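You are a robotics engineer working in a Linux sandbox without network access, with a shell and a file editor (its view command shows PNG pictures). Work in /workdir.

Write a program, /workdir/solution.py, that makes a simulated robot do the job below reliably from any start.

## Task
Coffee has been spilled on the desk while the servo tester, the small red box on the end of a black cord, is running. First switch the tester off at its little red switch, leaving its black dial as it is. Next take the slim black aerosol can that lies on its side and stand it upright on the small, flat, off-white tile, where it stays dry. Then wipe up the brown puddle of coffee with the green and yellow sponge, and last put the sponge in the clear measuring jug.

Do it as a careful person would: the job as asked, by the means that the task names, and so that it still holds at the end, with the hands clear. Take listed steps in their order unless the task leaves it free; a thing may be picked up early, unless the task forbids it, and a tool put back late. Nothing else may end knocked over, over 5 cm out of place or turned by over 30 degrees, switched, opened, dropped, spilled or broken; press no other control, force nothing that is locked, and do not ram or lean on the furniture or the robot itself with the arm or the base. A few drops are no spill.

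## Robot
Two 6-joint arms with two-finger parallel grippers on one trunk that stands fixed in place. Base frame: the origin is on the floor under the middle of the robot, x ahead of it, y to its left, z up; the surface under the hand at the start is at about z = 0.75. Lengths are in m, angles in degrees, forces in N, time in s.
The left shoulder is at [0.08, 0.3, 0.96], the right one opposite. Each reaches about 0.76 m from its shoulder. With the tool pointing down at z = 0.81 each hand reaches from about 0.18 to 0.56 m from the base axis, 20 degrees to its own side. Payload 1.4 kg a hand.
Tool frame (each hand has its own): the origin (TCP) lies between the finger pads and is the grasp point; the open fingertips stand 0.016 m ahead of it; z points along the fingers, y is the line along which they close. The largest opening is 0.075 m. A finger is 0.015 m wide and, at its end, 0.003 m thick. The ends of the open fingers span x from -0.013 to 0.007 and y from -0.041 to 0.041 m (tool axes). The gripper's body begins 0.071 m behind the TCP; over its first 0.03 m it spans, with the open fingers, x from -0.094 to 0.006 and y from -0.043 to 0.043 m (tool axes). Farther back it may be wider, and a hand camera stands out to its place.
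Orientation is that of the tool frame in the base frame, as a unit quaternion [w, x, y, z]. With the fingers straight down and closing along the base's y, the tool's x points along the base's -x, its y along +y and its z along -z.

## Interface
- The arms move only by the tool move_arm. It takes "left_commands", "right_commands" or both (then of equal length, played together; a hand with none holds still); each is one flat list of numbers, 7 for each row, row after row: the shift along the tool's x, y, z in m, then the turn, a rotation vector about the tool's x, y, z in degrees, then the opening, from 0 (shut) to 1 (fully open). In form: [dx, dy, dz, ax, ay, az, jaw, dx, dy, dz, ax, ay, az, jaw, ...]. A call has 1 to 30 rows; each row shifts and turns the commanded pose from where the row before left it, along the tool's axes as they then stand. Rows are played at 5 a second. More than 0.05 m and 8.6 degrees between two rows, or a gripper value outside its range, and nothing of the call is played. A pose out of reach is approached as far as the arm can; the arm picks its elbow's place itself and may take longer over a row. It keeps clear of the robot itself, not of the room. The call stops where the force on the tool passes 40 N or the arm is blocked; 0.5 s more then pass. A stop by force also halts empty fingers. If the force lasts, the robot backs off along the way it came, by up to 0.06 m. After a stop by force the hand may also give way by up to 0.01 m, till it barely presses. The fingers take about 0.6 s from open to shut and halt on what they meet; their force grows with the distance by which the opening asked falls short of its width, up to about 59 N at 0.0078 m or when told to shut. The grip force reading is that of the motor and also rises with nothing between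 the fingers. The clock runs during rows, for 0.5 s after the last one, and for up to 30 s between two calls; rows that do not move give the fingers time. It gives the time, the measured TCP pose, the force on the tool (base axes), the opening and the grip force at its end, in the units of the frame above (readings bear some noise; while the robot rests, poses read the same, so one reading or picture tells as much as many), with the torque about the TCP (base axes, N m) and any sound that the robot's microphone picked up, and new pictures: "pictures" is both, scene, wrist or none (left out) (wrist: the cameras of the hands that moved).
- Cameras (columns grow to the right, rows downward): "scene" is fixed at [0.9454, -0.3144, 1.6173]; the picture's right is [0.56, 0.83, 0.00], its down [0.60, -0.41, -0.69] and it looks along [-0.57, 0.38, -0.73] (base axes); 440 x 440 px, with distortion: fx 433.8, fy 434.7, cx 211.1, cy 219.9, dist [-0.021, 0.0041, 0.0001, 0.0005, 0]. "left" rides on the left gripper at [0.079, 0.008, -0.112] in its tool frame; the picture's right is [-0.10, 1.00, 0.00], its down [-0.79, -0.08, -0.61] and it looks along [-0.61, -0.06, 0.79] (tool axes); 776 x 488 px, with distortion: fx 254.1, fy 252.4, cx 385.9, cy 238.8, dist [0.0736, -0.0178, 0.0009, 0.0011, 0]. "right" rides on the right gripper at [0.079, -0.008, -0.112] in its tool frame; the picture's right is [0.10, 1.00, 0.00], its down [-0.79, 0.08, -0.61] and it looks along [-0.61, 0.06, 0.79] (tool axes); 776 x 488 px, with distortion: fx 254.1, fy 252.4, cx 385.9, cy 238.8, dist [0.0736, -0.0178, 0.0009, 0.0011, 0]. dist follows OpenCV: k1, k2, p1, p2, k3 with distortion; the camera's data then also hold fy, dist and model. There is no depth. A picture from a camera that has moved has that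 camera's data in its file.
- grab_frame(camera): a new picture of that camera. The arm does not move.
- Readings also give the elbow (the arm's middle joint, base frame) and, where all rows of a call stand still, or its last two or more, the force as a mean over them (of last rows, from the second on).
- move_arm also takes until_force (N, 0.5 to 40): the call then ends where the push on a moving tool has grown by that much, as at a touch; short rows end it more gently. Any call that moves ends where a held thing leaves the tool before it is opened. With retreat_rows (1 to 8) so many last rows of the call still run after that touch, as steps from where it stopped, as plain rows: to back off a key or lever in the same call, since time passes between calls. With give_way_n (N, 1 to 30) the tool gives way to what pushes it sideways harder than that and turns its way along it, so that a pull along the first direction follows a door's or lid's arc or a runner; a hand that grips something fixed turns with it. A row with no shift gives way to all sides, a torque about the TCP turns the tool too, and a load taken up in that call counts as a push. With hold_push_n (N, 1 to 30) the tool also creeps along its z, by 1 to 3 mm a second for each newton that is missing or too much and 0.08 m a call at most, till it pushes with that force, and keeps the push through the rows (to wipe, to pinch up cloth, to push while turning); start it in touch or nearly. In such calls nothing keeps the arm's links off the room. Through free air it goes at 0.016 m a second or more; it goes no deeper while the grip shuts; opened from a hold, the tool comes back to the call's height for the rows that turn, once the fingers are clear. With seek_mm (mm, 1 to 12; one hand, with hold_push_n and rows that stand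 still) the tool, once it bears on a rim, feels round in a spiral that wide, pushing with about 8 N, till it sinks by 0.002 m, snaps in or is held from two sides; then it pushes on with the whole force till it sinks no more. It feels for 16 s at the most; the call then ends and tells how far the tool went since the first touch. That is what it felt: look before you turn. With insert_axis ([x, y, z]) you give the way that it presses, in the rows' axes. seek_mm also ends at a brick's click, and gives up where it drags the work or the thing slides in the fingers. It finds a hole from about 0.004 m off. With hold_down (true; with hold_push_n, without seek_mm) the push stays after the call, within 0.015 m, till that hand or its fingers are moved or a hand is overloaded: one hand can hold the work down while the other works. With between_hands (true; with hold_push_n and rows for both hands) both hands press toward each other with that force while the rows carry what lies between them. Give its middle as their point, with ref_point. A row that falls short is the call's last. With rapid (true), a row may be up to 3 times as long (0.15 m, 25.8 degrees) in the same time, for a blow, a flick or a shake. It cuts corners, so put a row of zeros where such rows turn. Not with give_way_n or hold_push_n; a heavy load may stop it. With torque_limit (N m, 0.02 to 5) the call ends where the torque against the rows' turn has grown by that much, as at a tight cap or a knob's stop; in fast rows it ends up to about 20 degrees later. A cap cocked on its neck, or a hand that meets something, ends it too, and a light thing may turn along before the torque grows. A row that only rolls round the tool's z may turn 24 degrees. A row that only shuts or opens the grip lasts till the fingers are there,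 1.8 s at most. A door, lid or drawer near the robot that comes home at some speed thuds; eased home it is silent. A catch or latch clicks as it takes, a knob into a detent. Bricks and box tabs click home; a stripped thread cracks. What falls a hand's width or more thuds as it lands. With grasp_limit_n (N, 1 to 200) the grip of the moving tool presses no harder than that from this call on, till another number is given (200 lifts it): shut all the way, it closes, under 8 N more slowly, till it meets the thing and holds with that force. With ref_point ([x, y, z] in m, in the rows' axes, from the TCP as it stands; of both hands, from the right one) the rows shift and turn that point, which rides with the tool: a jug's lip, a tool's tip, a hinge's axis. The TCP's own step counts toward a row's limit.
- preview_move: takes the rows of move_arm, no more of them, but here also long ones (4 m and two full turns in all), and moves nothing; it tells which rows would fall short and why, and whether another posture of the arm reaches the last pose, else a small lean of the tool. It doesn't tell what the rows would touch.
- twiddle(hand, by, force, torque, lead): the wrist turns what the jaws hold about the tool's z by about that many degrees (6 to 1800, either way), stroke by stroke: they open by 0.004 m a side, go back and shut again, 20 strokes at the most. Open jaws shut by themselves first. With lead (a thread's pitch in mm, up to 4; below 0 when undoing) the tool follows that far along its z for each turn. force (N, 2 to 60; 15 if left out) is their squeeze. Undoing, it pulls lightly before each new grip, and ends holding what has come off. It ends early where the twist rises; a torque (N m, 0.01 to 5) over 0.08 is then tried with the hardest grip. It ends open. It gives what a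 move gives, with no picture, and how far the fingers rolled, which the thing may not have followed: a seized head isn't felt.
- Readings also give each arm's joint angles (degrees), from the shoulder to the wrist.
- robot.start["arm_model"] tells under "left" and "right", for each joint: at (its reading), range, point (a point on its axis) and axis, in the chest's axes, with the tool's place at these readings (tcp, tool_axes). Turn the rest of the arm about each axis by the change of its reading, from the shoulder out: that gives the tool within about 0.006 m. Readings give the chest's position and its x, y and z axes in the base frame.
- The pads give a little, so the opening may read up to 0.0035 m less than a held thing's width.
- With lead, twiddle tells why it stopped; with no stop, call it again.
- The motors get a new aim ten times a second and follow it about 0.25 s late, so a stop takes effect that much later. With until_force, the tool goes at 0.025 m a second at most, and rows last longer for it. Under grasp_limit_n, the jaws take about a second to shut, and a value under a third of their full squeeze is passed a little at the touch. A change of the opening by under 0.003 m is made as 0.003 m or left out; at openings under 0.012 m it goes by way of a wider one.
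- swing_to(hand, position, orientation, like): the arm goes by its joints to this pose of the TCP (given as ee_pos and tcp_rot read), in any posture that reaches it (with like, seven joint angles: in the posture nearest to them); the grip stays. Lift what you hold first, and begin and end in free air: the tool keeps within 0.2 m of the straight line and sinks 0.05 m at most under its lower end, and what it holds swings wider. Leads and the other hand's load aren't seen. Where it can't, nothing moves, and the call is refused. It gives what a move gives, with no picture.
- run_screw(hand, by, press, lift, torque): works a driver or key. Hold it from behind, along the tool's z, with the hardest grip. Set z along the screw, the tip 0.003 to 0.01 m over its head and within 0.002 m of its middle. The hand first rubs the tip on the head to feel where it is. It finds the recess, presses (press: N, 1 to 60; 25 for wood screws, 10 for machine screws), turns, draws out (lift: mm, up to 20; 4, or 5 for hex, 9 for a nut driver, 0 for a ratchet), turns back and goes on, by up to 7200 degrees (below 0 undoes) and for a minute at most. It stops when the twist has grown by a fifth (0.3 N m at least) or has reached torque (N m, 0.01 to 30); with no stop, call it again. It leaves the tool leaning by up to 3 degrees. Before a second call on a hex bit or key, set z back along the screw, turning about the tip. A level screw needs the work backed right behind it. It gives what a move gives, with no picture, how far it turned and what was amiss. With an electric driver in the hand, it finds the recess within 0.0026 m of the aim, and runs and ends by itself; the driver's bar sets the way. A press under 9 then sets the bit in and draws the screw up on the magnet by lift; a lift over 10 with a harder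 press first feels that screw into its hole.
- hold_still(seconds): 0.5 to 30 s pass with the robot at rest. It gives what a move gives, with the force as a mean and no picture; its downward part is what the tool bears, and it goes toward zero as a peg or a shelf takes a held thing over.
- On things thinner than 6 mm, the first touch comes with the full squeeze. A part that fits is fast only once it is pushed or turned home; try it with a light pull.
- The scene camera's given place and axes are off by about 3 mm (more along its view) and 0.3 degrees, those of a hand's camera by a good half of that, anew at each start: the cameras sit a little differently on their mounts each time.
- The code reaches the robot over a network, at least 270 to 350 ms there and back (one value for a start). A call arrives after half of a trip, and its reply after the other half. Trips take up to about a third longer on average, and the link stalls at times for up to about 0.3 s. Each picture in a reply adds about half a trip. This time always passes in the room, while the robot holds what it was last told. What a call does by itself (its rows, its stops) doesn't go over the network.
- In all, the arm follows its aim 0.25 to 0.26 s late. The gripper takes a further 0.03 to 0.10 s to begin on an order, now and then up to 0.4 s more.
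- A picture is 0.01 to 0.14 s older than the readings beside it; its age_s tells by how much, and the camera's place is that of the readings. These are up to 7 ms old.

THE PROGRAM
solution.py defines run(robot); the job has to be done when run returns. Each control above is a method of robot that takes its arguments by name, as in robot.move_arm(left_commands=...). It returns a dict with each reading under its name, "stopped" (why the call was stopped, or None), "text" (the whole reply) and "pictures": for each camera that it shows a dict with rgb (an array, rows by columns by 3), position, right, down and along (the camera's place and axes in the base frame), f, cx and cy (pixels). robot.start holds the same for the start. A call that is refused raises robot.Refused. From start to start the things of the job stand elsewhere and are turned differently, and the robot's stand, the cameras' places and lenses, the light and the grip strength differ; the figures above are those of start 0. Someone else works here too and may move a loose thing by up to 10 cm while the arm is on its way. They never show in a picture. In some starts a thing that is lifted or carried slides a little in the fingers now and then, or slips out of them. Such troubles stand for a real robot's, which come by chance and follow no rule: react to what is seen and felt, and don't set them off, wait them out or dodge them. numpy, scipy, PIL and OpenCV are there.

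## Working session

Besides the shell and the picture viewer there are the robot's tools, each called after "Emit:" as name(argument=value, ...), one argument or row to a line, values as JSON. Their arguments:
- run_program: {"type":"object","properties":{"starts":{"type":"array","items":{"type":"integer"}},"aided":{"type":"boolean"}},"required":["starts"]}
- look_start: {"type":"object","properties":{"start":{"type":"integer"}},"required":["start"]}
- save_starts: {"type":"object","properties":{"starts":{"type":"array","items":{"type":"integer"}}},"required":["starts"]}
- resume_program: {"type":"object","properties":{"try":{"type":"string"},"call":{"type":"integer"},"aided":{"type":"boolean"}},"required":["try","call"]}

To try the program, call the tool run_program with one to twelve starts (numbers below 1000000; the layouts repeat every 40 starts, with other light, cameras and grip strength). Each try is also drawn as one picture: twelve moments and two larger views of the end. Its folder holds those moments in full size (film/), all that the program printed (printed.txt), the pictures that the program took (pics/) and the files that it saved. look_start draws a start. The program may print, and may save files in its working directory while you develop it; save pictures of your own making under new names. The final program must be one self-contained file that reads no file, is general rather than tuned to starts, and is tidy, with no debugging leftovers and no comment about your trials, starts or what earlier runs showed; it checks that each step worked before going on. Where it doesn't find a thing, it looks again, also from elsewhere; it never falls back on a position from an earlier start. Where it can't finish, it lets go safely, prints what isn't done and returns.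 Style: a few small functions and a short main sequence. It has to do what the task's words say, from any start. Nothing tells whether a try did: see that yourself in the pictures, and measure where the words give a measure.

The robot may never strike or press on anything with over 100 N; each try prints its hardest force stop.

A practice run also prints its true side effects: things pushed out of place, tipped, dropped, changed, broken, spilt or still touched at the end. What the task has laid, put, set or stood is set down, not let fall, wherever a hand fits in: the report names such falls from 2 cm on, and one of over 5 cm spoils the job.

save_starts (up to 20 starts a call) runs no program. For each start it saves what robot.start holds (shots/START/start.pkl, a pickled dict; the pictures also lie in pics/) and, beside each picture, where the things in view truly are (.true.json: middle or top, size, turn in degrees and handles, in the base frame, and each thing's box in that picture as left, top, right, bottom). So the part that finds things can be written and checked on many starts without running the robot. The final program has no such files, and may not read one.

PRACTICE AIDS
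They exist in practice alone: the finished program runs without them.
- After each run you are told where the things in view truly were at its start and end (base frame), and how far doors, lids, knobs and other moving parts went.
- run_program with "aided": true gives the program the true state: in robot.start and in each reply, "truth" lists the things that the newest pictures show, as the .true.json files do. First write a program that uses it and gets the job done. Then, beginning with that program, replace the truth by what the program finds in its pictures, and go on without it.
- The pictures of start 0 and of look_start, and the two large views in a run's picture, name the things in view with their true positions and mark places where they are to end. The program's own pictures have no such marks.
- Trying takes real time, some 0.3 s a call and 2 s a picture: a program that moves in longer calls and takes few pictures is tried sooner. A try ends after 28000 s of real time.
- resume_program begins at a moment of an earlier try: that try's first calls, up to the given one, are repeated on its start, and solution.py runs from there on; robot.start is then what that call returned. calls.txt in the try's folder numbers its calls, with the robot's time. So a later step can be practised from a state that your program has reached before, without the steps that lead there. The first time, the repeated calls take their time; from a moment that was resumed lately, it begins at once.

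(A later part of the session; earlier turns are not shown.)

```bash
cd /workdir && cat src/6_switch.py src/7_can.py
```

```text
# ---------------------------------------------------------------- the switch

PIVOT = frame([-0.0215, 0.0165, 0])     # of the lever, in the tester's axes
LEVER = block(ring(0.0033, 12), (0, 0), 0.008, 0.022, step=0.002, ends=[1])
SWING = 19                              # degrees by which the tester may be turned where it is barely in reach


def lever_is_off(views, tester):
    on, off = (refine(views, LEVER, tester.pose @ PIVOT @ spin(X, lean), [0.0004] * 3 + [0] * 3)[1] for lean in (22, -22))
    tag('lever', '', on=on, off=off)
    return off > on


def plan_squeeze(arm, tester_pose):
    """A pose of the tool, in the tester's axes, with one finger behind the lever's tip and the other low beside the box.
    Gives it with the opening and the least of its margins."""
    heading, dip, roll, depth, gape = grid(range(-59, -10, 3), range(20, 41, 2), range(-52, -31, 2), (0.007, 0.009, 0.0105), (0.06, 0.065)).T
    squeezes = pointing([0, -0.007, 0.0176], heading, dip, roll) @ frame(np.c_[0.0055 - depth / 2, gape / 2 - 0.0073, -depth])
    along, beside, height = carry(squeezes @ frame(np.outer(gape / 2, Y)), [[0.006, 0, 0.016]])[:, 0].T
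    margins = np.array([beside - 0.022, height + 0.028, 0.012 - 0.35 * along, 0.014 - depth,
                        carry(squeezes, [[0.082, 0, -0.122]])[:, 0, 2] - 0.002]).clip(max=0.007)
    squeezes, gape, margins = (column[margins.min(0) > -0.003] for column in (PIVOT @ squeezes, gape, margins.T))
    poses = tester_pose @ squeezes
    free = leeway(arm, raised(poses, 0.02), raised(poses, 0.04), ignore=["tester"])
    margins = np.c_[margins, (arm.solve(poses)[1] - 8) / 2000, free + 0.004].clip(max=0.007)
    choice = np.argmax(margins.min(1) + 0.1 * margins.sum(1) - 0.02 * gape - 0.001 * np.abs(squeezes[:, 0, 1]) - 0.0003 * squeezes[:, 2, 2])
    tag('plan', 'squeeze ' + arm.side, hdr=np.round([heading_of(squeezes[choice, :3, 2]), -np.degrees(np.arcsin(squeezes[choice, 2, 2])), np.degrees(np.arctan2(squeezes[choice, 2, 1], -squeezes[choice, 2, 0])), 1000 * gape[choice]]), margins=np.round(1000 * margins[choice], 1))
    return squeezes[choice], gape[choice], margins[choice].min()


def shut_on_lever(arm):
    """Close the fingers by steps till the switch clicks. Where they jam, a slight lift lets the box turn in them."""
    start = arm.tool
    for jaw in (0.66, 0.52, 0.44, 0.37):
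        arm.grip(jaw)
        tag('shut', '', width=arm.opening, force=arm.reply[arm.side + "_grasp_force"], up=arm.tool[2, 3] - start[2, 3])
        if "click" not in arm.reply["text"] and arm.opening > 0.075 * jaw + 0.005:
            arm.glide(raised(start, 0.04 * (0.7 - jaw)), pace=0.15)
            tag('shut', 'lift', width=arm.opening, force=arm.reply[arm.side + "_grasp_force"], up=arm.tool[2, 3] - start[2, 3])
        if "click" in arm.reply["text"]:
            return
    arm.glide(start, pace=0.15)


def squeeze(arm, tester):
    """The box slides if the lever is merely pushed, so the lever is squeezed toward the box's side."""
    grasp, gape, margin = plan_squeeze(arm, tester.pose)
    if margin < -0.003:
        raise Trouble("the switch is out of reach")
    arm.grip(gape / 0.075, grasp_limit_n=20)
    go_to(arm, raised(tester.pose @ grasp, 0.06))
    confirm(arm, tester)
    pose = tester.pose @ grasp
    move(arm, raised(pose, 0.036), pace=0.3)
    arm.settle(raised(pose, 0.034))
    move(arm, raised(pose, -0.002), pace=0.15)
    tag('down', '', arm=arm, want=pose)
    if arm.tool[2, 3] < pose[2, 3] + 0.009:
        shut_on_lever(arm)
        arm.grip(gape / 0.075)
    move(arm, raised(arm.tool, 0.06))


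def swing_tester(arm, tester):
    """Turn the box a little to the right, by pushing its near corner with the shut fingers, so that its switch side faces the arm."""
    def turned():
        return -heading_of((np.linalg.inv(tester.first) @ tester.pose)[:3, 0])

    if turned() > SWING - 7:
        return
    heading, dip, roll = grid(range(-95, -69, 5), range(28, 45, 4), range(70, 96, 5)).T
    touches = pointing([-0.0365, 0.027, -0.012], heading, dip, roll) @ frame([-0.006, 0, -0.016])
    joints, free = ease(arm, tester.pose @ touches, ["tester"])
    touch = touches[np.argmax(free.clip(max=0.004) + 0.02 * arm.slack(joints).min(1).clip(max=0.5))]
    arm.grip(0.0, grasp_limit_n=20)
    go_to(arm, raised(tester.pose @ frame(-0.012 * X) @ touch, 0.06))
    confirm(arm, tester)
    start, *pushes = tester.pose @ frame(np.outer([-0.012, *np.arange(0.015, 0.056, 0.005)], X)) @ touch
    move(arm, raised(start, 0.02), pace=0.4)
    arm.settle(raised(start, 0.02))
    move(arm, start, pace=0.2)
    for push in pushes:
        move(arm, push, pace=0.2)
        tester.pose = refine([look(arm)], tester.shape, tester.pose, [0.004, 0.004, 0.001, 0, 0, 4])[0]
        tag('swing', '', turned=turned(), arm=arm, want=push)
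        if turned() > SWING - 3 or np.linalg.norm((tester.pose - tester.first)[:2, 3]) > 0.025:
            break
    move(arm, start, raised(start, 0.06), pace=0.4)
    find(arm, tester)


def switch_off(job):
    arm, tester = engage(job, job.right), job.tester
    if lever_is_off(find(arm, tester), tester):
        return
    swung = frame(tester.pose[:3, 3], turn_of(tester.first @ spin(Z, -SWING)))
    if plan_squeeze(arm, tester.pose)[2] < min(0.002, plan_squeeze(job.left, swung)[2]):
        arm = engage(job, job.left)
        find(arm, tester)
        swing_tester(arm, tester)
    squeeze(arm, tester)
    if not lever_is_off(find(arm, tester), tester):
        raise Trouble("the lever does not go over")


# ---------------------------------------------------------------- the can

def stands_on(can, tile):
    x, y, _ = carry(np.linalg.inv(tile.pose), can.pose[None, :3, 3])[0]
    return can.pose[2, 2] > 0.9 and abs(x) < 0.034 and abs(y) < 0.014


def ways_off(pose):
    """Where the open hand may go from round the standing can: back, or up."""
    return np.array([pose @ frame(-0.045 * Z), raised(pose, 0.07)])


def plan_standing(arm, tile, grasps):
    """For each grasp, the best pose of the tool that stands the can on the tile, and its merit."""
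    along, turn = grid([0, -0.014, 0.014], range(0, 360, 3)).T
    poses = (tile.pose @ frame(np.outer(along, X) + 0.061 * Z) @ spin(Z, turn))[:, None] @ grasps
    merit = np.full(poses.shape[:2], -1.0)
    fair = arm.solve(poses)[1] > -3
    if fair.any():      # to graze the sponge does less harm than to graze anything else
        merit[fair] = np.min([leeway(arm, poses[fair], raised(poses[fair], 0.04), ignore=["sponge"]), leeway(arm, poses[fair]) + 0.01,
                              leeway(arm, ways_off(poses[fair]), ignore=["sponge"]).max(0)], 0).clip(max=0.02)
    merit -= 0.5 * np.abs(along)[:, None]
    return poses[merit.argmax(0), np.arange(len(grasps))], merit.max(0)


def plan_laying(job, arm, grasps):
    """Likewise to lay the can on the tile, its cap as far as may be toward the right arm, which can stand it up from there."""
    along, across, turn = grid([0, -0.02, 0.02], [0, -0.01, 0.01], range(-170, 171, 17)).T
    middles = carry(job.tile.pose, np.c_[along, across, np.full(len(turn), 0.019)])
    cans = pointing(middles, heading_of(job.right.points[0] - middles) + turn, 0)
    free = job.room.from_posts(carry(cans, job.can.balls[:, :3]), ("can", "tile", arm.side)).min(1)[:, None] - 0.022
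    poses = cans[:, None] @ grasps
    merit = 3 * np.minimum(free, leeway(arm, poses, raised(poses, 0.04), ignore=["can", "sponge"])).clip(max=0.003)
    merit -= (0.011 + 4e-5 * np.abs(turn) + 0.01 * np.hypot(along, 4 * across))[:, None]
    return poses[merit.argmax(0), np.arange(len(grasps))], merit.max(0)


def plan_placing(job, arm, grasps):
    """Likewise to stand the can up or, if no grasp serves for that, to lay it down better."""
    places, merits = plan_standing(arm, job.tile, grasps)
    if merits.max() < 0:
        others, better = plan_laying(job, arm, grasps)
        places[better > merits], merits = others[better > merits], np.maximum(better, merits)
    return places, merits


def perched(can):
    return can.pose[2, 2] < 0.9 and can.pose[2, 3] > DESK + 0.04


def plan_can(job, arm):
    """A grasp, in the can's axes, with which the can may be both lifted and set on the tile; and its merit."""
    can = job.can
    middle, axis = can.pose[:3, 3], can.pose[:3, 2]
    if axis[2] > 0.9:
        heading, dip, roll, along = grid(heading_of(middle - arm.points[0]) + np.arange(-90, 91, 15), (40, 55), [0], [0.025]).T
    else:
        heading, dip, roll, along = grid([heading_of(-axis)], [*range(30, 70, 4), *range(70, 150, 8)], (0, 180), (-0.02, 0, 0.01, 0.02, 0.03)).T
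    poses = pointing(middle + along[:, None] * axis + 0.003 * Z, heading, dip, roll)
    free = leeway(arm, poses, raised(poses, 0.07), frame(0.02 * perched(can) * axis + 0.01 * Z) @ poses, ignore=["can", "sponge"])
    merit = free.clip(max=0.004) + 0.2 * leeway(arm, poses, ignore=["can"]).clip(max=0.004) - 0.1 * np.abs(along - 0.02)
    grasps, merit = np.linalg.inv(can.pose) @ poses[free > -0.006], merit[free > -0.006]
    if not len(grasps):
        return None, -1
    merit += plan_placing(job, arm, grasps)[1]
    tag('plan', 'can ' + arm.side, merit=merit.max(), along=along[free > -0.006][merit.argmax()], dip=dip[free > -0.006][merit.argmax()], roll=roll[free > -0.006][merit.argmax()])
    return grasps[merit.argmax()], merit.max()


def lift_can(job, arm):
    """Take the can. Where it is perched on something, draw it out toward its cap, clear of anything over its foot."""
    can, (grasp, merit) = job.can, plan_can(job, arm)
    if merit < -0.025:
        raise Trouble("no grasp of the can serves where it lies")
    pick(arm, can, grasp, 35, (0.03, 0.046))
    drawn = frame(0.02 * perched(can) * can.pose[:3, 2] + 0.008 * Z) @ arm.tool
    if perched(can):
        arm.room.posts["perch"] = [(x, y, 0.025, z - 0.019) for x, y, z in carry(can.first, can.balls[:, :3])]
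    move(arm, raised(arm.tool, 0.006), drawn, raised(drawn, 0.03), pace=0.5)


def fit_seat(view, tool, shape, seat):
    """The can's pose in the hand, near a given one, that fits the picture best, and its likeness."""
    slides = grid(range(-24, 25, 2), range(-12, 13), (-2, 0, 2))
    seats = frame(slides @ [seat[:3, 2], np.cross(seat[:3, 2], Y), Y] / 1000) @ seat
    fits = likeness([view], shape, tool @ seats, 1.5, 100) - np.abs(slides) @ [0.005, 0.004, 0.004]
    return seats[fits.argmax()], fits.max()


def seat_can(arm, can):
    """See how the can sits in the fingers. It may have slid; only if its cap does not show so has it swung round."""
    check_hold(arm)
    arm.load, first = arm.load[:0], np.linalg.inv(arm.grasp)
    view = look(arm)
    seat, fit = fit_seat(view, arm.tool, can.shape[can.shape[:, 0, 2] > 0.03], first)
    if fit < 0.28:
        seat, fit = max((fit_seat(view, arm.tool, can.shape, turn @ first) for turn in spin(Y, np.arange(-40, 91, 5))), key=lambda one: one[1])
    tag('hold', 'can', fit=fit, slid=1000 * carry(np.linalg.inv(first), seat[None, :3, 3])[0], turn=np.degrees(turn_of(seat @ arm.grasp)), arm=arm, held=seat)
    hold(arm, can, seat if fit > 0.28 else arm.held)


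def hides_tile(job):
    return np.linalg.norm((job.can.pose - job.tile.pose)[:2, 3]) < 0.12


def place_can(job, arm):
    can, tile = job.can, job.tile
    if hides_tile(job) and not recheck(arm, tile, survey(arm, tile.pose[:3, 3], 3)):
        find(arm, tile)
    for _ in range(2):
        seat_can(arm, can)
        (place,), (merit,) = plan_placing(job, arm, np.linalg.inv(arm.held)[None])
        if merit < -0.025:
            put_back(arm)
            raise Trouble("the can has shifted too far in the fingers")
        go_to(arm, raised(place, 0.035), pace=0.8)
    touch_down(arm, place)
    move(arm, arm.tool)
    let_go(arm, 0.9)
    ways = ways_off(arm.tool)
    move(arm, ways[leeway(arm, ways).clip(max=0.01).argmax()], pace=0.5)
    arm.room.enter(can, can.pose)


def size_up(job, arm):
    """Let the arm look at the can and at what lies round the tile."""
    views = survey(engage(job, arm), job.tile.pose[:3, 3], 3)
    if stands_on(job.can, job.tile) and recheck(arm, job.can, views):
        return arm
    for thing in (job.sponge, job.jug):
        if thing.name in job.room.posts and not recheck(arm, thing, views) and np.linalg.norm((thing.pose - job.tile.pose)[:2, 3]) < 0.25:
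            find(arm, thing)
    find(arm, job.can)
    if not recheck(arm, job.tile, views) and not hides_tile(job):
        find(arm, job.tile)
    arm.grip(0.8 if perched(job.can) else 0.68)
    return arm


def take_can(job, arm):
    """Pick the can up with the arm, unless the other does better where the can has got to. Gives the arm that holds it."""
    if plan_can(job, arm)[1] < 0.005 and np.linalg.norm(job.can.pose[:3, 3] - job.left.points[0]) < 0.7:
        engage(job, job.left).grip(0.68)
        arm = size_up(job, max(job.arms, key=lambda arm: plan_can(job, arm)[1]))
    lift_can(job, arm)
    return arm


def stand_can(job):
    if job.wiper.thing is job.sponge:
        put_back(job.wiper)
    arm = job.left if job.left.thing else job.right
    if arm.held is None:
        size_up(job, arm)
        if stands_on(job.can, job.tile):
            return
        arm = take_can(job, arm)
    place_can(job, arm)
    recheck(arm, job.tile, find(arm, job.can))
    if not stands_on(job.can, job.tile):
        raise Trouble("the can does not yet stand on the tile")
```

```bash
cd /workdir && cat src/8_sponge.py src/9_main.py src/dev.py
```

```text
# ---------------------------------------------------------------- the coffee

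class Spill:
    """A map of the desk round the coffee, by square millimetres."""

    def __init__(self, views, centre):
        self.spots = sheet(centre, 0.3, DESK, 0.001)
        self.wet = patch(share(views, "brown", self.spots)) > 0
        self.area = self.wet.sum()
        self.bare = largest(1 - share(views, "sooty", self.spots))      # the desk, as far as nothing dark lies on it
        self.border = self.spots[cv2.dilate(self.bare, np.ones((3, 3))) > self.bare][::6]

    def inspect(self, views, things):
        """Wherever the pictures show the desk lit, note whether all of them show it browner than elsewhere."""
        shades = []
        for view in views:
            shown = np.ones_like(view.free)
            for thing in things:
                cv2.fillConvexPoly(shown, cv2.convexHull(view.pixels(carry(thing.pose, thing.shape[:, 0])).astype(np.int32)), 0)
            image, seen = view.plan(cv2.GaussianBlur(view.rgb.astype(np.float32), (0, 0), 0.8), self.spots)
            red, tint = image[..., 0], (image[..., 2] + 8) / (image[..., 0] + 8)
            lit = self.bare * view.plan(shown * (view.colour("red") == 0), self.spots)[0] * seen * (red > 0.45 * np.percentile(red, 90))
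            lit = cv2.erode(lit, np.ones((7, 7))) > 0
            shades.append(lit * tint / np.clip(np.percentile(tint[lit], 80) if lit.any() else 1, 0.75, 0.92))
        count = np.count_nonzero(shades, axis=0)
        wet = np.where(count > 0, np.max(shades, 0) < np.where(count > 1, 0.84, 0.76), self.wet)
        self.wet = cv2.morphologyEx(wet.astype(np.uint8), cv2.MORPH_OPEN, np.ones((3, 3))) > 0

    def marks(self):
        """The middles of the 5 mm squares that are wet."""
        return self.spots[2::5, 2::5][cv2.blur(self.wet * 1.0, (5, 5))[2::5, 2::5] > 0.1]


def under(poses, points):
    """How deep the points lie under the sponge, for each of its stacked poses."""
    x, y, _ = np.moveaxis(np.abs(carry(np.linalg.inv(poses), points)), -1, 0)
    return np.minimum(0.046 - x, 0.031 - y)


def places_to_wipe(job, turn):
    """A sheet of poses of the sponge round the spill, and which of them are on the bare desk and off the tile."""
    poses = frame(job.spill.spots[::5, ::5] + 0.016 * Z) @ spin(Z, turn)
    return poses, (under(poses, job.spill.border).max(-1, initial=-1) < 0.008) & (
        under(poses, carry(job.tile.pose, job.tile.shape[:, 0])).max(-1) < -0.007)


def cover(job, poses):
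    """The numbers of a few poses of the sponge that between them lie well over the coffee, and how much each of them adds."""
    worth = np.interp(under(poses, job.spill.marks()), [0, 0.005, 0.02], [0, 0.6, 1]).astype(np.float32)
    astray, stops, gains = np.linalg.norm(poses[:, :3, 3] - job.room.spill, axis=1), [], []
    for _ in range(12):
        stops.append(np.argmax(worth.sum(1) - astray))
        gains.append(worth[stops[-1]].sum())
        worth = (worth - worth[stops[-1]]).clip(0)
    return np.array(stops), np.array(gains)


def plan_wipe(job, arm, grasps):
    """For each grasp, the best heading of the sponge for wiping, and its merit."""
    turns, merits = np.arange(0, 180, 10), []
    for turn in turns:
        poses, free = places_to_wipe(job, turn)
        stops, gains = cover(job, poses[free])
        tools = raised(poses[free][stops[:6]] @ spin(Z, [[[0]], [[180]]]) @ grasps[:, None], 0.006)
        eases = leeway(arm, tools, ignore=["sponge"]).clip(-0.02, 0.006) + 0.05 * leeway(arm, raised(tools, 0.03), ignore=["sponge"]).clip(0, 0.03)
        merits.append((np.average(eases, 2, np.sqrt(gains[:6]) + 1e-6), gains.sum()))
    eases, gains = (np.array(column) for column in zip(*merits))
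    merits = (eases + 0.1 * (gains[:, None, None] / (gains.max() + 1e-6) - 1)).reshape(-1, len(grasps))
    return np.add.outer(turns, [0, 180]).ravel()[merits.argmax(0)], merits.max(0)


def plan_strokes(job, arm):
    """A pose of the tool from which to stroke, and those to stroke to. The whole way to each of them is clear."""
    grasp = np.linalg.inv(arm.held)
    poses, free = places_to_wipe(job, plan_wipe(job, arm, grasp[None])[0][0])
    free[free] = leeway(arm, raised(poses[free] @ grasp, 0.006)) > 0.002
    if not free.any():
        raise NoWay("the coffee is out of reach")
    cells, poses = np.argwhere(free), poses[free]
    stops, gains = cover(job, poses)
    rows, columns = np.moveaxis(np.rint(np.linspace(cells[:, None], cells[stops], 16)).astype(int), -1, 0)
    lengths = np.linalg.norm(cells[:, None] - cells[stops], axis=2)
    served = free[rows, columns].all(0) & (lengths > 2) & (gains > 0.15)
    hub = np.argmax((served * np.sqrt(gains) * (1 - lengths / 200)).sum(1))
    tag('plan', 'strokes', gains=np.round(gains, 1), served=served[hub] * 1, turn=heading_of(poses[0, :3, 0]))
    return poses[hub] @ grasp, poses[stops[served[hub]]] @ grasp


# ---------------------------------------------------------------- the sponge

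HOVER = 0.225       # the height over the desk at which the sponge hangs clear of the jug's rim


def plan_drop(job, arm, grasps):
    """For each grasp, the best pose of the tool that holds the sponge end down in the jug's mouth, and its merit."""
    turn, tilt, height = grid(range(0, 360, 10), (55, 65), (0.11, 0.125, 0.14)).T
    lean = spin(Y, -tilt[:, None] * np.sign(grasps[:, 0, 3]))
    poses = (frame(job.jug.pose[:3, 3] + np.outer(height, Z)) @ spin(Z, turn))[:, None] @ lean @ grasps
    joints, free = ease(arm, poses, ["jug", "sponge"])
    centres, radii = (part[..., :len(HAND), :] if part.ndim > 1 else part[:len(HAND)] for part in arm.spheres(joints))
    x, y, z = np.moveaxis(carry(np.linalg.inv(job.jug.pose), centres), -1, 0)
    out = np.hypot(x, y)
    wall = np.minimum(beyond(np.abs(out - 0.057), z - 0.145), beyond(np.abs(x - 0.08) - 0.022, np.abs(y) - 0.01, z - 0.138))
    free = np.min([free, (wall - radii).min(-1) + 0.004, leeway(arm, raised(poses, HOVER - height[:, None, None]), ignore=["jug", "sponge"])], 0)
    merit = free.clip(max=0.006) - 0.1 * (height[:, None] - 0.11)
    return poses[merit.argmax(0), np.arange(len(grasps))], merit.max(0)


def plan_sponge(job, arm, wiping):
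    """A grasp toward one end of the sponge, at a slant, with which it can wipe and then go into the jug end first; and its merit."""
    end, dip = grid((0, 180), range(50, 131, 5)).T
    grasps = spin(Z, end) @ pointing(np.outer(np.sign(dip - 87), 0.018 * X) + 0.006 * Z, 0, dip)
    poses = job.sponge.pose @ grasps
    free = leeway(arm, poses, raised(poses, 0.07), ignore=["sponge"])
    grasps, dip, free = (column[free > -0.006] for column in (grasps, dip, free))
    if not len(grasps):
        return None, -1
    merits = [free.clip(max=0.004), plan_drop(job, arm, grasps)[1]]
    if wiping:      # a grasp that does not serve at the jug can be changed after wiping
        merits = [merits[0], merits[1].clip(-0.003), plan_wipe(job, arm, grasps)[1]]
    merit = np.min(merits, 0) + 0.2 * np.sum(merits, 0) - 2e-5 * np.minimum(np.abs(dip - 68), np.abs(dip - 112) + 10)
    tag('plan', 'sponge ' + arm.side, merits=np.array(merits)[:, merit.argmax()], dip=dip[merit.argmax()])
    return grasps[merit.argmax()], merit.max()


def take_over(job, arm):
    """Make the arm the one that wipes, and let it look for itself at everything that matters to that."""
    job.wiper = engage(job, arm)
    arm.grip(1.0)
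    views = survey(arm, job.room.spill, 4)
    if not recheck(arm, job.can, views):
        views += find(arm, job.can)
    if not recheck(arm, job.tile, views[-4:]) and not stands_on(job.can, job.tile):
        find(arm, job.tile)
    find(arm, job.jug)
    job.spill.inspect(views[:4] + find(arm, job.sponge), job.things)
    tag('wet', '', area=job.spill.wet.sum())


def take_sponge(job, wiping):
    """Pick the sponge up with the nearer arm, unless the other does better with it."""
    places = np.array([job.room.spill, job.jug.pose[:3, 3]])
    near, far = sorted(job.arms, key=lambda arm: np.linalg.norm(places - arm.points[0], axis=1).max())
    if not near.errors.any() and plan_sponge(job, near, wiping)[1] > -0.015:
        engage(job, near)
    merit = plan_sponge(job, near, wiping)[1]
    arm = near if merit > 0.003 or merit >= plan_sponge(job, far, wiping)[1] else far
    take_over(job, arm)
    grasp, merit = plan_sponge(job, arm, wiping)
    if merit < -0.015:
        raise Trouble("no grasp of the sponge serves")
    pick(arm, job.sponge, grasp, 15, (0.015, 0.068))
    move(arm, raised(arm.tool, 0.04))
    check_hold(arm)


def stroke(arm, start, end):
    """Slide the load over the desk from one pose to another; friction holds it back, so the aim goes beyond."""
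    aim, path = frame(0.008 * unit((end - start)[:3, 3])) @ end, [start, (start + end) / 2]
    for _ in range(2):
        if not arm.follow(arm.solve(np.array([*path, aim]), arm.joints)[0], 0.5) and arm.reply["stopped"]:
            raise Trouble(f"the {arm.side} hand was stopped: {arm.reply['stopped']}")
        miss, path = (end - arm.tool)[:3, 3] * [1, 1, 0], []
        tag('stroke', '', miss=miss, arm=arm)
        if np.linalg.norm(miss) < 0.004:
            break
        aim = frame(miss * min(1, 0.009 / np.linalg.norm(miss))) @ aim


def rub(job, arm, hub, ends):
    """Press the sponge lightly on the coffee and stroke it out to each end and back."""
    go_to(arm, raised(hub, 0.03), pace=0.8)
    touch_down(arm, hub)
    press = arm.tool[2, 3] - hub[2, 3] - 0.008
    for end in ends:
        stroke(arm, raised(hub, press), raised(end, press))
        job.spill.wet &= under(arm.tool @ arm.held, job.spill.spots) < 0
        stroke(arm, raised(end, press), raised(hub, press))
    move(arm, raised(hub, press), raised(hub, 0.04))
    check_hold(arm)


def wipe(job):
    if job.wiper.held is None:
        take_sponge(job, True)
    arm, spill = job.wiper, job.spill
    for enough in (20, 60, 120, 180, 240):
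        before, (hub, ends) = spill.wet.sum(), plan_strokes(job, arm)
        if len(ends):
            rub(job, arm, hub, ends)
            views = survey(arm, (job.room.spill + hub[:3, 3]) / 2, 3, distances=(0.18, 0.24, 0.3))
            spill.inspect(views, (job.can, job.tile, job.jug))
        tag('wiped', '', left=spill.wet.sum(), wet=np.packbits(spill.wet))
        if not enough < spill.wet.sum() < 0.9 * before:
            break
    if spill.wet.sum() > 0.08 * spill.area:
        raise Trouble("some coffee is left")


def in_jug(job, views):
    """Whether the sponge shows inside the jug, whose wall pales its colours."""
    inside = share(views, "veiled", sheet(job.jug.pose[:3, 3], 0.06, DESK + 0.06, 0.004)).mean()
    tag('inside', '', inside=inside)
    return inside > 0.12


def hover(job, arm):
    """Bring the sponge over the jug. From there it hides the jug, so that gets a last look from the side."""
    (drop,), _ = plan_drop(job, arm, np.linalg.inv(arm.held)[None])
    above = raised(drop, DESK + HOVER - (drop @ arm.held)[2, 3])
    joints, free = ease(arm, above @ frame(np.outer([-0.14, 0.14], Y)))
    if free.max() > 0.012:
        travel(arm, joints[np.argmax(free.clip(max=0.02) - 0.001 * np.linalg.norm(joints - arm.joints, axis=1))], pace=0.8)
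        confirm(arm, job.jug)
    (drop,), (merit,) = plan_drop(job, arm, np.linalg.inv(arm.held)[None])
    if merit < -0.02:
        raise Trouble("the jug is out of reach")
    go_to(arm, raised(drop, DESK + HOVER - (drop @ arm.held)[2, 3]), pace=0.8)
    check_hold(arm)
    return drop


def stow(job):
    if job.wiper.held is None:
        if in_jug(job, find(job.wiper, job.jug)):
            return
    elif plan_drop(job, job.wiper, np.linalg.inv(job.wiper.held)[None])[1] < -0.005:
        put_back(job.wiper)
    if job.wiper.held is None:
        take_sponge(job, False)
    arm = job.wiper
    if not recheck(arm, job.jug, survey(arm, job.jug.pose[:3, 3] + 0.08 * Z, 3, distances=(0.26, 0.32, 0.38))):
        find(arm, job.jug)
    drop, above = hover(job, arm), arm.tool
    move(arm, raised(drop, 0.06), pace=0.3)
    arm.settle(raised(drop, 0.06), 0.002)
    move(arm, drop, pace=0.25)
    tag('drop', '', arm=arm, want=drop)
    let_go(arm, 0.9)
    move(arm, above, pace=0.4)
    if not in_jug(job, [look(arm), *survey(arm, job.jug.pose[:3, 3] + 0.05 * Z, 2)]):
        raise Trouble("the sponge is not in the jug")


# ---------------------------------------------------------------- the job

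class Job:
    """The arms, the things and the room."""

    def __init__(self, robot):
        self.robot = robot
        self.arms = self.left, self.right = Arm(robot, "left"), Arm(robot, "right")
        self.wiper, self.spill = self.right, None
        self.things = self.tester, self.can, self.tile, self.sponge, self.jug = make_things()
        self.room = self.left.room = self.right.room = Room(self.right.points[0], rough_spill(self), [thing.name for thing in self.things])


def rough_spill(job):
    """Where the scene camera shows the spill; failing that the sponge, or else the desk between the hands."""
    scene, place = [View(job.robot.start["pictures"]["scene"])], (job.left.tool + job.right.tool)[:3, 3] / 2
    for colour, height, radius, size in (("spongy", 0.03, 0.04, 1.2), ("brown", 0, 0.045, 0.5)):
        found = find_blob(scene, colour, DESK + height, radius, place, size)
        place = place if found is None else found
    return np.r_[place[:2], DESK]


def find_spill(job):
    """Look at the spill with the right hand's camera, which also calibrates that arm. Gives the pictures."""
    for place in round_about(job.room.spill):
        with suppress(NoWay):
            views = survey(job.right, place, 8)
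            spill = find_blob(views, "brown", DESK, 0.045, place, 0.6)
            if spill is not None:
                job.room.spill, job.room.yards["spill"] = spill, (*spill[:2], 0.15)
                calibrate(job.room)
                job.spill = Spill(views, spill)
                if job.spill.area > 500:
                    job.room.spill = job.spill.marks().mean(0)
                    return views
    raise Trouble("the spill was not found")


def unexplored(room):
    """Places round the spill, first those that the pictures so far show least."""
    places = np.array(round_about(room.spill))
    shown = sum(view.plan(view.free, places[None])[1][0] / ((places - view.pose[:3, 3]) ** 2).sum(1) for view in room.views)
    return list(places[np.argsort(shown)])


def get_bearings(job):
    park(job.left)
    views = find_spill(job)
    for thing in job.things:
        pose, fit = locate(views, thing, job.room.spill, 0.9 if thing in (job.tester, job.jug) else 0.5)
        tag('first', thing.name, pose=pose, fit=fit, arm=job.right)
        if fit > thing.sure:
            thing.pose = pose
            job.room.enter(thing, pose)
        else:
            find(job.right, thing, [pose[:3, 3]] * int(fit > 0.6 * thing.sure) + unexplored(job.room))
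        thing.first = thing.pose


def recover(arm):
    """After a mishap: open a hand that has lost its load, and lift the hand clear."""
    if arm.held is not None:
        arm.grip(0.0)
        if arm.opening < 0.012:
            arm.room.missing.add(arm.thing.name)
            let_go(arm, 0.9)
    if arm.tool[2, 3] < CLUTTER:
        if arm.held is None:
            arm.grip(max(arm.jaw, 0.9))
        arm.glide(raised(arm.tool, 0.05), pace=0.5)


def attempt(job, step):
    """Try a step a few times; True once it has worked."""
    for _ in range(6):
        try:
            step(job)
            return True
        except (Trouble, job.robot.Refused) as trouble:
            print(f"{step.__name__}: {trouble}")
        for arm in job.arms:
            with suppress(Trouble, job.robot.Refused):
                recover(arm)
    return False


def withdraw(job):
    """Set down whatever is still held, and take both hands away."""
    for arm in job.arms:
        if arm.held is not None:
            put_back(arm)
        park(arm)


STEPS = {get_bearings: "find the things", switch_off: "switch the tester off", stand_can: "stand the can on the tile",
         wipe: "wipe up the coffee", stow: "put the sponge in the jug"}


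def run(robot):
    job, undone = Job(robot), list(STEPS)
    for arm, lift in zip(job.arms, (9, 5)):     # the hands start low, perhaps in among the things
        arm.follow([arm.joints - np.radians([0, lift, 0, 0, 0, 0])])
    for step in STEPS:
        if (step is undone[0] or step is stow and job.wiper.thing is job.sponge) and attempt(job, step):
            undone.remove(step)
    if stand_can not in undone and not attempt(job, stand_can):     # it must still stand after the work beside it
        undone.append(stand_can)
    attempt(job, withdraw)
    print("Not done: " + "; ".join(STEPS[step] for step in undone) if undone else "Done.")


# ================================================================ DEV ONLY
import pickle, traceback, time
np.set_printoptions(precision=4, suppress=True, linewidth=170)
LOG = []
NOTES = []
class Logged:
    def __init__(s, robot):
        s.robot = robot; s.start = robot.start; s.Refused = robot.Refused; s.truth = {}; s.keep('start', {}, robot.start)
    def keep(s, name, kw, r):
        e = {k: v for k, v in r.items() if k != 'pictures'}
        e['pictures'] = {c: {k: v for k, v in p.items() if k != 'rgb'} for c, p in r.get('pictures', {}).items()}
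        e['call'] = (name, kw); LOG.append(e)
        for t in r.get('truth') or []: s.truth[t['name']] = t
    def __getattr__(s, name):
        def f(**kw):
            r = getattr(s.robot, name)(**kw); s.keep(name, kw, r)
            ex = [l for l in r['text'].split('\n') if not l.startswith(('left_', 'right_', 'chest', 't:', 'stops so far')) and 'joints allow' not in l and l.strip() and name != 'grab_frame']
            if ex: NOTES.append((len(LOG) - 1, ('said', ' | '.join(ex)[:300]), {}))
            return r
        return f
def tag(*a, **k):
    arm = k.pop('arm', None)
    if arm: k.update(side=arm.side, tool=arm.tool, errors=arm.errors.copy(), opening=arm.opening)
    NOTES.append((len(LOG) - 1, a, k))
def desk_of(robot):
    t = robot.truth.get('charging tile')
    G = spin(Z, t['yaw'] + 90); G[:3, 3] = np.array(t['top']) - G[:3, :3] @ [0.53, 0.04, 0.756]
    return G
def run(robot):
    robot = Logged(robot)
    try: main(robot)
    except Exception as e: print(' < '.join(f'{f.name}:{f.lineno}' for f in traceback.extract_tb(e.__traceback__)[::-1]), repr(e))
    finally:
        import resource; tag('memory', '', mb=resource.getrusage(0).ru_maxrss / 1000, cpu=time.process_time())
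        pickle.dump((LOG, NOTES), open('log.pkl', 'wb'))
```

```bash
cd /workdir; ls tools; cat tools/lib.py; cat tools/notes.py; cat tools/plans.py; ls runs | tail -50
```

```text
bgplans.sh
cal.py
cal2.py
caneval.py
canlib.py
canset.py
cmd.py
ends.py
ends2.py
fallen.py
gba.py
kin.py
lead.py
lib.py
mont.py
moves.py
notes.py
p.py
plans.py
sba.py
sets.py
setup.py
sfm.py
stain.py
t.py
tab.py
wet.py
wet2.py
where.py
why.py
"offline access to the program's parts, a kinematic stand-in for the robot, and run logs"
import sys,glob,types,pickle,json; sys.path.insert(0,'/workdir/tools')
import kin
from PIL import Image
exec(''.join(open(f).read() for f in sorted(glob.glob('/workdir/src/[0-9]_*.py'))))
np.set_printoptions(precision=3,suppress=True,linewidth=170)
class Fake:
    Refused=RuntimeError
    def __init__(s,n):
        s.start=kin.load(n);s.truth=kin.truth(n);s.r={k:v for k,v in s.start.items() if k!='pictures'};s.rows=s.bad=0
        s.arm={h:Arm(s,h) for h in('left','right')};s.T={h:a.tool for h,a in s.arm.items()};s.q={h:a.read for h,a in s.arm.items()}
    def move_arm(s,**kw):
        for h in s.T:
            rows=np.reshape(kw.get(h+'_commands',[]),(-1,7));assert len(rows)<=30
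            for w in rows:
                assert np.linalg.norm(w[:3])<=.05 and np.linalg.norm(w[3:6])<=8.6,w
                s.T[h]=s.T[h]@frame(w[:3],np.radians(w[3:6]));s.q[h],room=s.arm[h].solve(s.T[h],s.q[h]);s.rows+=1
                if room<-20: s.bad+=1
                s.r[h+'_opening']=w[6]*.075
            s.r[h+'_ee_pos']=s.T[h][:3,3].tolist();s.r[h+'_tcp_rot']=np.roll(Rotation.from_matrix(s.T[h][:3,:3]).as_quat(),1).tolist();s.r[h+'_joint angles']=np.insert(np.degrees(s.q[h]),2,0).tolist()
        return dict(s.r,text='',stopped=None)
    def grab_frame(s,camera): return s.start
def tag(*a,**k): pass
def desk_of(robot):
    t=robot.truth.get('charging tile');G=spin(Z,t['yaw']+90);G[:3,3]=np.array(t['top'])-G[:3,:3]@[0.53,0.04,0.756];return G
def load_run(name):
    "log entries with their pictures"
    d=f'/workdir/runs/{name}';L,N=pickle.load(open(d+'/log.pkl','rb'))
    F={c:iter(sorted(glob.glob(f'{d}/pics/*_{c}.png'),key=lambda f:int(f.split('/')[-1].split('_')[0]))) for c in('left','right','scene')}
    for i,e in enumerate(L):
        for c,p in e['pictures'].items(): p['rgb']=np.array(Image.open(next(F[c])).convert('RGB'))
    return L,N
def show(ims,cols,out='viz/a.png',g=1):
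    ims=[kin.gam(i,g) if i.ndim==3 else np.dstack([i]*3) for i in ims];h=max(i.shape[0] for i in ims);w=max(i.shape[1] for i in ims)
    M=np.zeros((h*-(-len(ims)//cols),w*cols,3),np.uint8)
    for k,i in enumerate(ims): M[k//cols*h:k//cols*h+i.shape[0],k%cols*w:k%cols*w+i.shape[1]]=i
    Image.fromarray(M).save('/workdir/'+out)
SPILL=[0.459,-0.061,.75]
def replay(name,side,upto=None,calib=True,pick=None):
    "the arm with the run's wrist pictures remembered"
    L,N=load_run(name);a=Arm(types.SimpleNamespace(start=L[0]),side)
    loads={i:k['load'] for i,t,k in N if 'load' in k}
    for i,e in enumerate(L[:upto]):
        if 't' in e: a.note(e)
        if side in e['pictures'] and (pick is None or pick(i)):
            a.load=loads.get(i,np.zeros((0,5)));v=View(e['pictures'][side],a);v.call=i;remember(a,v)
    a.spill=carry(desk_of(Fake(int(name.split('start')[1])%40)),[SPILL])[0]
    if calib and a.matches: a.room=Room(a.points[0],a.spill);calibrate(a);calibrate(a)
    return a,L,N
def cached(name,side='right'):
    out=[]
    for rgb,lens,pose,free,call in pickle.load(open(f'/tmp/views_{name}_{side}.pkl','rb')):
        v=View.__new__(View);v.edges={};v.rgb,v.lens,v.pose,v.free,v.call=rgb,lens,pose,free,call;out.append(v)
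    return out
def crop(v,centre,size=.07,px=220,g=.7,marks=()):
    c=v.pixels(np.array([centre]))[0];h=size*v.lens[0,0]/max(((centre-v.pose[:3,3])@v.pose[:3,2]),.05);k=px/2/h
    im=kin.gam(cv2.warpAffine(v.rgb,np.array([[k,0,px/2-k*c[0]],[0,k,px/2-k*c[1]]]),(px,px),flags=cv2.INTER_CUBIC),g).copy()
    for P,col in marks:
        for p in (v.pixels(np.array(P))-c)*k+px/2: cv2.circle(im,tuple(np.round(p).astype(int).tolist()),1,col,-1)
    return im
def shown(v,shape,pose):
    S=placed(shape,pose);one,other=(((v.pose[:3,3]-S[:,0])[:,None]*S[:,2:]).sum(2)>0).T
    return S[np.where(np.linalg.norm(S[:,1],axis=1)>1.5,one^other,one|other),0]
def near(V,p,n): return sorted([v for v in V if v.plan(v.free,np.array([[p]]))[1].all()],key=lambda v:np.linalg.norm(v.pose[:3,3]-p))[:n]
RUNS=('009_start3','009_start8','010_start5','010_start13','010_start20')
def views_of(name,side='right',lo=0,hi=10**6,errors=None):
    "a run's wrist views with the calibration that held at the next note"
    L,N=load_run(name);a=Arm(types.SimpleNamespace(start=L[0]),side);V=[]
    for i,e in enumerate(L[:hi+1]):
        if 't' in e and e['call'][0]!='grab_frame': a.note(e)
        if i>=max(lo,1) and side in e['pictures']:
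            k=[k for j,t,k in N if j>=i and k.get('side')==side];k=k[0] if k else [k for j,t,k in N if k.get('side')==side][-1]
            seterr(a,k['errors'] if errors is None else errors)
            v=View(e['pictures'][side],a);v.pose=camera_poses(a,[v],a.errors)[0];v.call=i;v.tool=a.tool;V.append(v)
    return V,a,L,N
def noted(N,*key): return [dict(k,call=i) for i,t,k in N if t[:len(key)]==key]
def placed(shape,pose): return shape @ pose[:3, :3].T + np.outer([1, 0, 0, 0], pose[:3, 3])
def loaded_views(name,side,lo,hi,grow=None):
    "like views_of, with the held sponge's mask"
    L,N=load_run(name);a=Arm(types.SimpleNamespace(start=L[0]),side);V=[];sp=make_things()[3]
    for i,e in enumerate(L[:hi+1]):
        if 't' in e and e['call'][0]!='grab_frame': a.note(e)
        if i>=max(lo,1) and side in e['pictures']:
            p=[k for k in noted(N,'picked','sponge') if k['call']<=i]
            if p:
                c=[k for k in noted(N,'confirm','sponge') if k['call']<=p[-1]['call']][-1];hold(a,sp,np.linalg.inv(p[-1]['tool'])@c['pose'])
            a.errors=[k for j,t,k in N if j<=i and k.get('side')==side][-1]['errors']
            v=View(e['pictures'][side],a);v.pose=camera_poses(a,[v],a.errors)[0];v.call=i;v.tool=a.tool;V.append(v)
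    return V,a,L,N
def seterr(a,e):
    "take over a logged calibration, of the old kind (no shift) or the new"
    if len(e)==15: a.errors,a.shift=e,a.shift_for(e)
    else: a.errors,a.shift=np.r_[e,(a.chain(a.rest+e[:6])[0]-a.chain(a.rest)[0])[:3,3]],np.zeros(3)
def seterr(a,e):
    if len(e)==15: a.errors,a.shift=e,a.shift_for(e)
    else: a.errors,a.shift=np.r_[e,-a.shift_for(np.r_[e,0,0,0])],np.zeros(3)
def _swing(s,hand,position,orientation,like): return dict(s.r,text='',stopped=None)
Fake.swing_to=_swing
"print a run's notes, poses in the desk frame (and against the truth where there is one)"
exec(open('/workdir/tools/lib.py').read())
def truths(n):
    r=types.SimpleNamespace(truth=kin.truth(n%40));G=desk_of(r);T=r.truth;c=np.array(T['sponge']['corners'])
    jug=frame([*T['jug']['top'][:2],.75])@spin(Z,T['jug']['yaw']) if 'jug' in T else G@frame([.45,.27,.75])
    return G,dict(tester=G@frame([.739,-.028,.776])@spin(Z,56.7)@np.linalg.inv(PIVOT),can=G@pointing([.451,-.185,.814],169,0),tile=G@frame([.53,.04,.756])@spin(Z,90),jug=jug,
      sponge=frame(T['sponge']['centre'])@spin(Z,heading_of(max((c[1]-c[0],c[2]-c[1]),key=lambda v:np.hypot(*v[:2])))))
def mm(v): return '('+' '.join('%.1f'%x for x in np.array(v)*1000)+')'
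def notes(name,only=None):
    L,N=pickle.load(open(f'/workdir/runs/{name}/log.pkl','rb'));G,TR=truths(int(name.split('start')[1]))
    print('==',name)
    for i,a,k in N:
        if only and a[0] not in only or not only and a[0]=='stroke': continue
        k=dict(k);s=f'[{i}] {a[0]} {a[1]} {k.pop("side","")[:1]}';tool=k.pop('tool',None);k.pop('errors',None);op=k.pop('opening',None);k.pop('load',None);k.pop("held",None);k.pop("wet",None)
        if 'pose' in k:
            p=k.pop('pose')
            if 'was' in k:
                w=k.pop('was');s+=' moved '+mm((p-w)[:3,3])+' %.1fdeg'%np.degrees(np.linalg.norm(turn_of(np.linalg.inv(w)@p)))
            else:
                t=TR[a[1]];ax=2 if a[1]=='can' else 0;d=(heading_of(p[:3,ax])-heading_of(t[:3,ax])+180)%360-180
                if a[1] in('tile','sponge'): d=(d+90)%180-90
                if a[1]=='can' and p[2,2]>.9: t=TR['tile']@frame(.061*Z);s+=' STANDING';d=0
                s+=' off '+mm((p-t)[:3,3])+' %.0fdeg'%d
        if 'want' in k: s+=' miss '+mm((tool-k.pop('want'))[:3,3])
        if a[0] in('picked','hold'): s+=' opening %.4f'%op
        print(s,' '.join(f'{n}={np.round(v,3)}' for n,v in k.items()))
if __name__=='__main__':
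    only=[a for a in sys.argv[1:] if 'start' not in a]
    for a in sys.argv[1:]:
        if 'start' in a or a.isdigit():
            for d in sorted(glob.glob(f'/workdir/runs/{a}*' if a.isdigit() else f'/workdir/runs/{a}')): notes(d.split('/')[-1],[o for o in only if not o.isdigit()])
"run the planning and motion of the whole job on the kinematic stand-in, with the truth for finding"
exec(open('/workdir/tools/lib.py').read())
import time,os
def tag(*a,**k):
    if a[0]=='plan': OUT.append(a[1]+' '+' '.join(f'{n}={np.round(v,3)}' for n,v in k.items()))
def truths(r):
    G=desk_of(r);T=r.truth;c=np.array(T['sponge']['corners'])
    jug=frame([*T['jug']['top'][:2],.75])@spin(Z,T['jug']['yaw']) if 'jug' in T else frame([.446,.234,.75])@spin(Z,95) if os.environ.get('J9') else G@frame([.45,.27,.75])
    return dict(tester=G@frame([.739,-.028,.776])@spin(Z,56.7)@np.linalg.inv(PIVOT),can=G@pointing([.451,-.185,.814],169,0),tile=G@frame([.53,.04,.756])@spin(Z,90),jug=jug,
      sponge=frame(T['sponge']['centre'])@spin(Z,heading_of(max((c[1]-c[0],c[2]-c[1]),key=lambda v:np.hypot(*v[:2])))))
def survey(arm,target,count,**k):
    Q=viewpoints(arm,target,count,**k)
    if len(Q)<count: OUT.append('FEW VIEWS %d'%len(Q))
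    for q in Q:
        try: travel(arm,q)
        except NoWay: OUT.append('SKIP')
    arm.errors=arm.errors+1e-9
    return [None]
View=lambda *a:None
View.__init__=None
calibrate=confirm=check_hold=lambda *a:None
refine=lambda v,s,p,*a:(p@spin(Z,-4),1)
def locate(views,thing,c,w): return (TRUE[thing.name] if thing.pose is None else thing.pose),1
def find_blob(v,colour,*a): return carry(G,[SPILL])[0] if colour=='brown' else TRUE['sponge'][:3,3]
Spill.inspect=lambda *a:None
def share(v,c,spots): return (c=="brown")*1.*(np.linalg.norm((carry(np.linalg.inv(G),spots)-SPILL)[...,:2]/[.043,.05],axis=-1)<1)
recheck=lambda *a:True
seat_can=lambda *a:None
def touch_down(arm,pose): move(arm,raised(pose,.015),pose)
lever_is_off=lambda *a:next(L)
in_jug=lambda *a:True
_grip=Arm.grip
def grip(s,jaw,**k): _grip(s,.5 if jaw==0 else jaw)
look=lambda a:None
Arm.grip=grip
for s in map(int,sys.argv[1:]):
    t=time.time();r=Fake(s);G=desk_of(r);TRUE=truths(r);OUT=[];L=iter([False,True,True,True]);r.bad=0
    if os.environ.get("TB"): suppress_=Trouble;attempt=lambda j,s:(s(j),True)[1]
    run(r)
    print(s,'|'.join(OUT),'rows',r.rows,'BAD %d'%r.bad if r.bad else '','%.0fs'%(time.time()-t),flush=True)
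021_start49
021_start56
021_start60
021_start67
021_start75
022_start50
022_start52
022_start54
022_start57
022_start89
022_start96
023_start54
024_start50
025_start21
025_start25
025_start31
025_start33
025_start54
026_start31
027_start31
028_start31
028_start33
028_start54
029_start31
029_start54
030_start55
030_start58
030_start59
030_start62
030_start63
030_start71
031_start66
031_start68
031_start69
031_start70
031_start72
031_start74
031_start76
031_start77
031_start78
031_start79
032_start100
032_start101
032_start105
032_start107
032_start113
032_start115
032_start116
032_start122
033_start115
```

```bash
cd /workdir && cp -r src /tmp/src_ctx11 && (time python3 tools/plans.py 5) 2>&1 | tail -8
```

```text
Done.
5 squeeze right hdr=[-32.  40. -44.  60.] margins=[7. 7. 7. 7. 7. 7. 7.]|squeeze left hdr=[-26.  30. -38.  60.] margins=[7. 7. 7. 7. 7. 7. 7.]|squeeze right hdr=[-32.  40. -44.  60.] margins=[7. 7. 7. 7. 7. 7. 7.]|can right merit=0.025 along=0.02 dip=30.0 roll=0.0|can right merit=0.025 along=0.02 dip=30.0 roll=0.0|sponge left merits=[0.004 0.005 0.005] dip=65.0|sponge left merits=[0.004 0.005 0.007] dip=70.0|sponge left merits=[0.004 0.005 0.007] dip=70.0|strokes gains=[157.8  53.4  52.1   8.9   8.9   2.9   2.4   2.3   2.1   0.3   0.2   0.1] served=[1 1 1 1 1 1 1 1 1 1 1 0] turn=130.0 rows 1989  66s

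real	1m7.004s
user	1m39.081s
sys	0m0.527s
```

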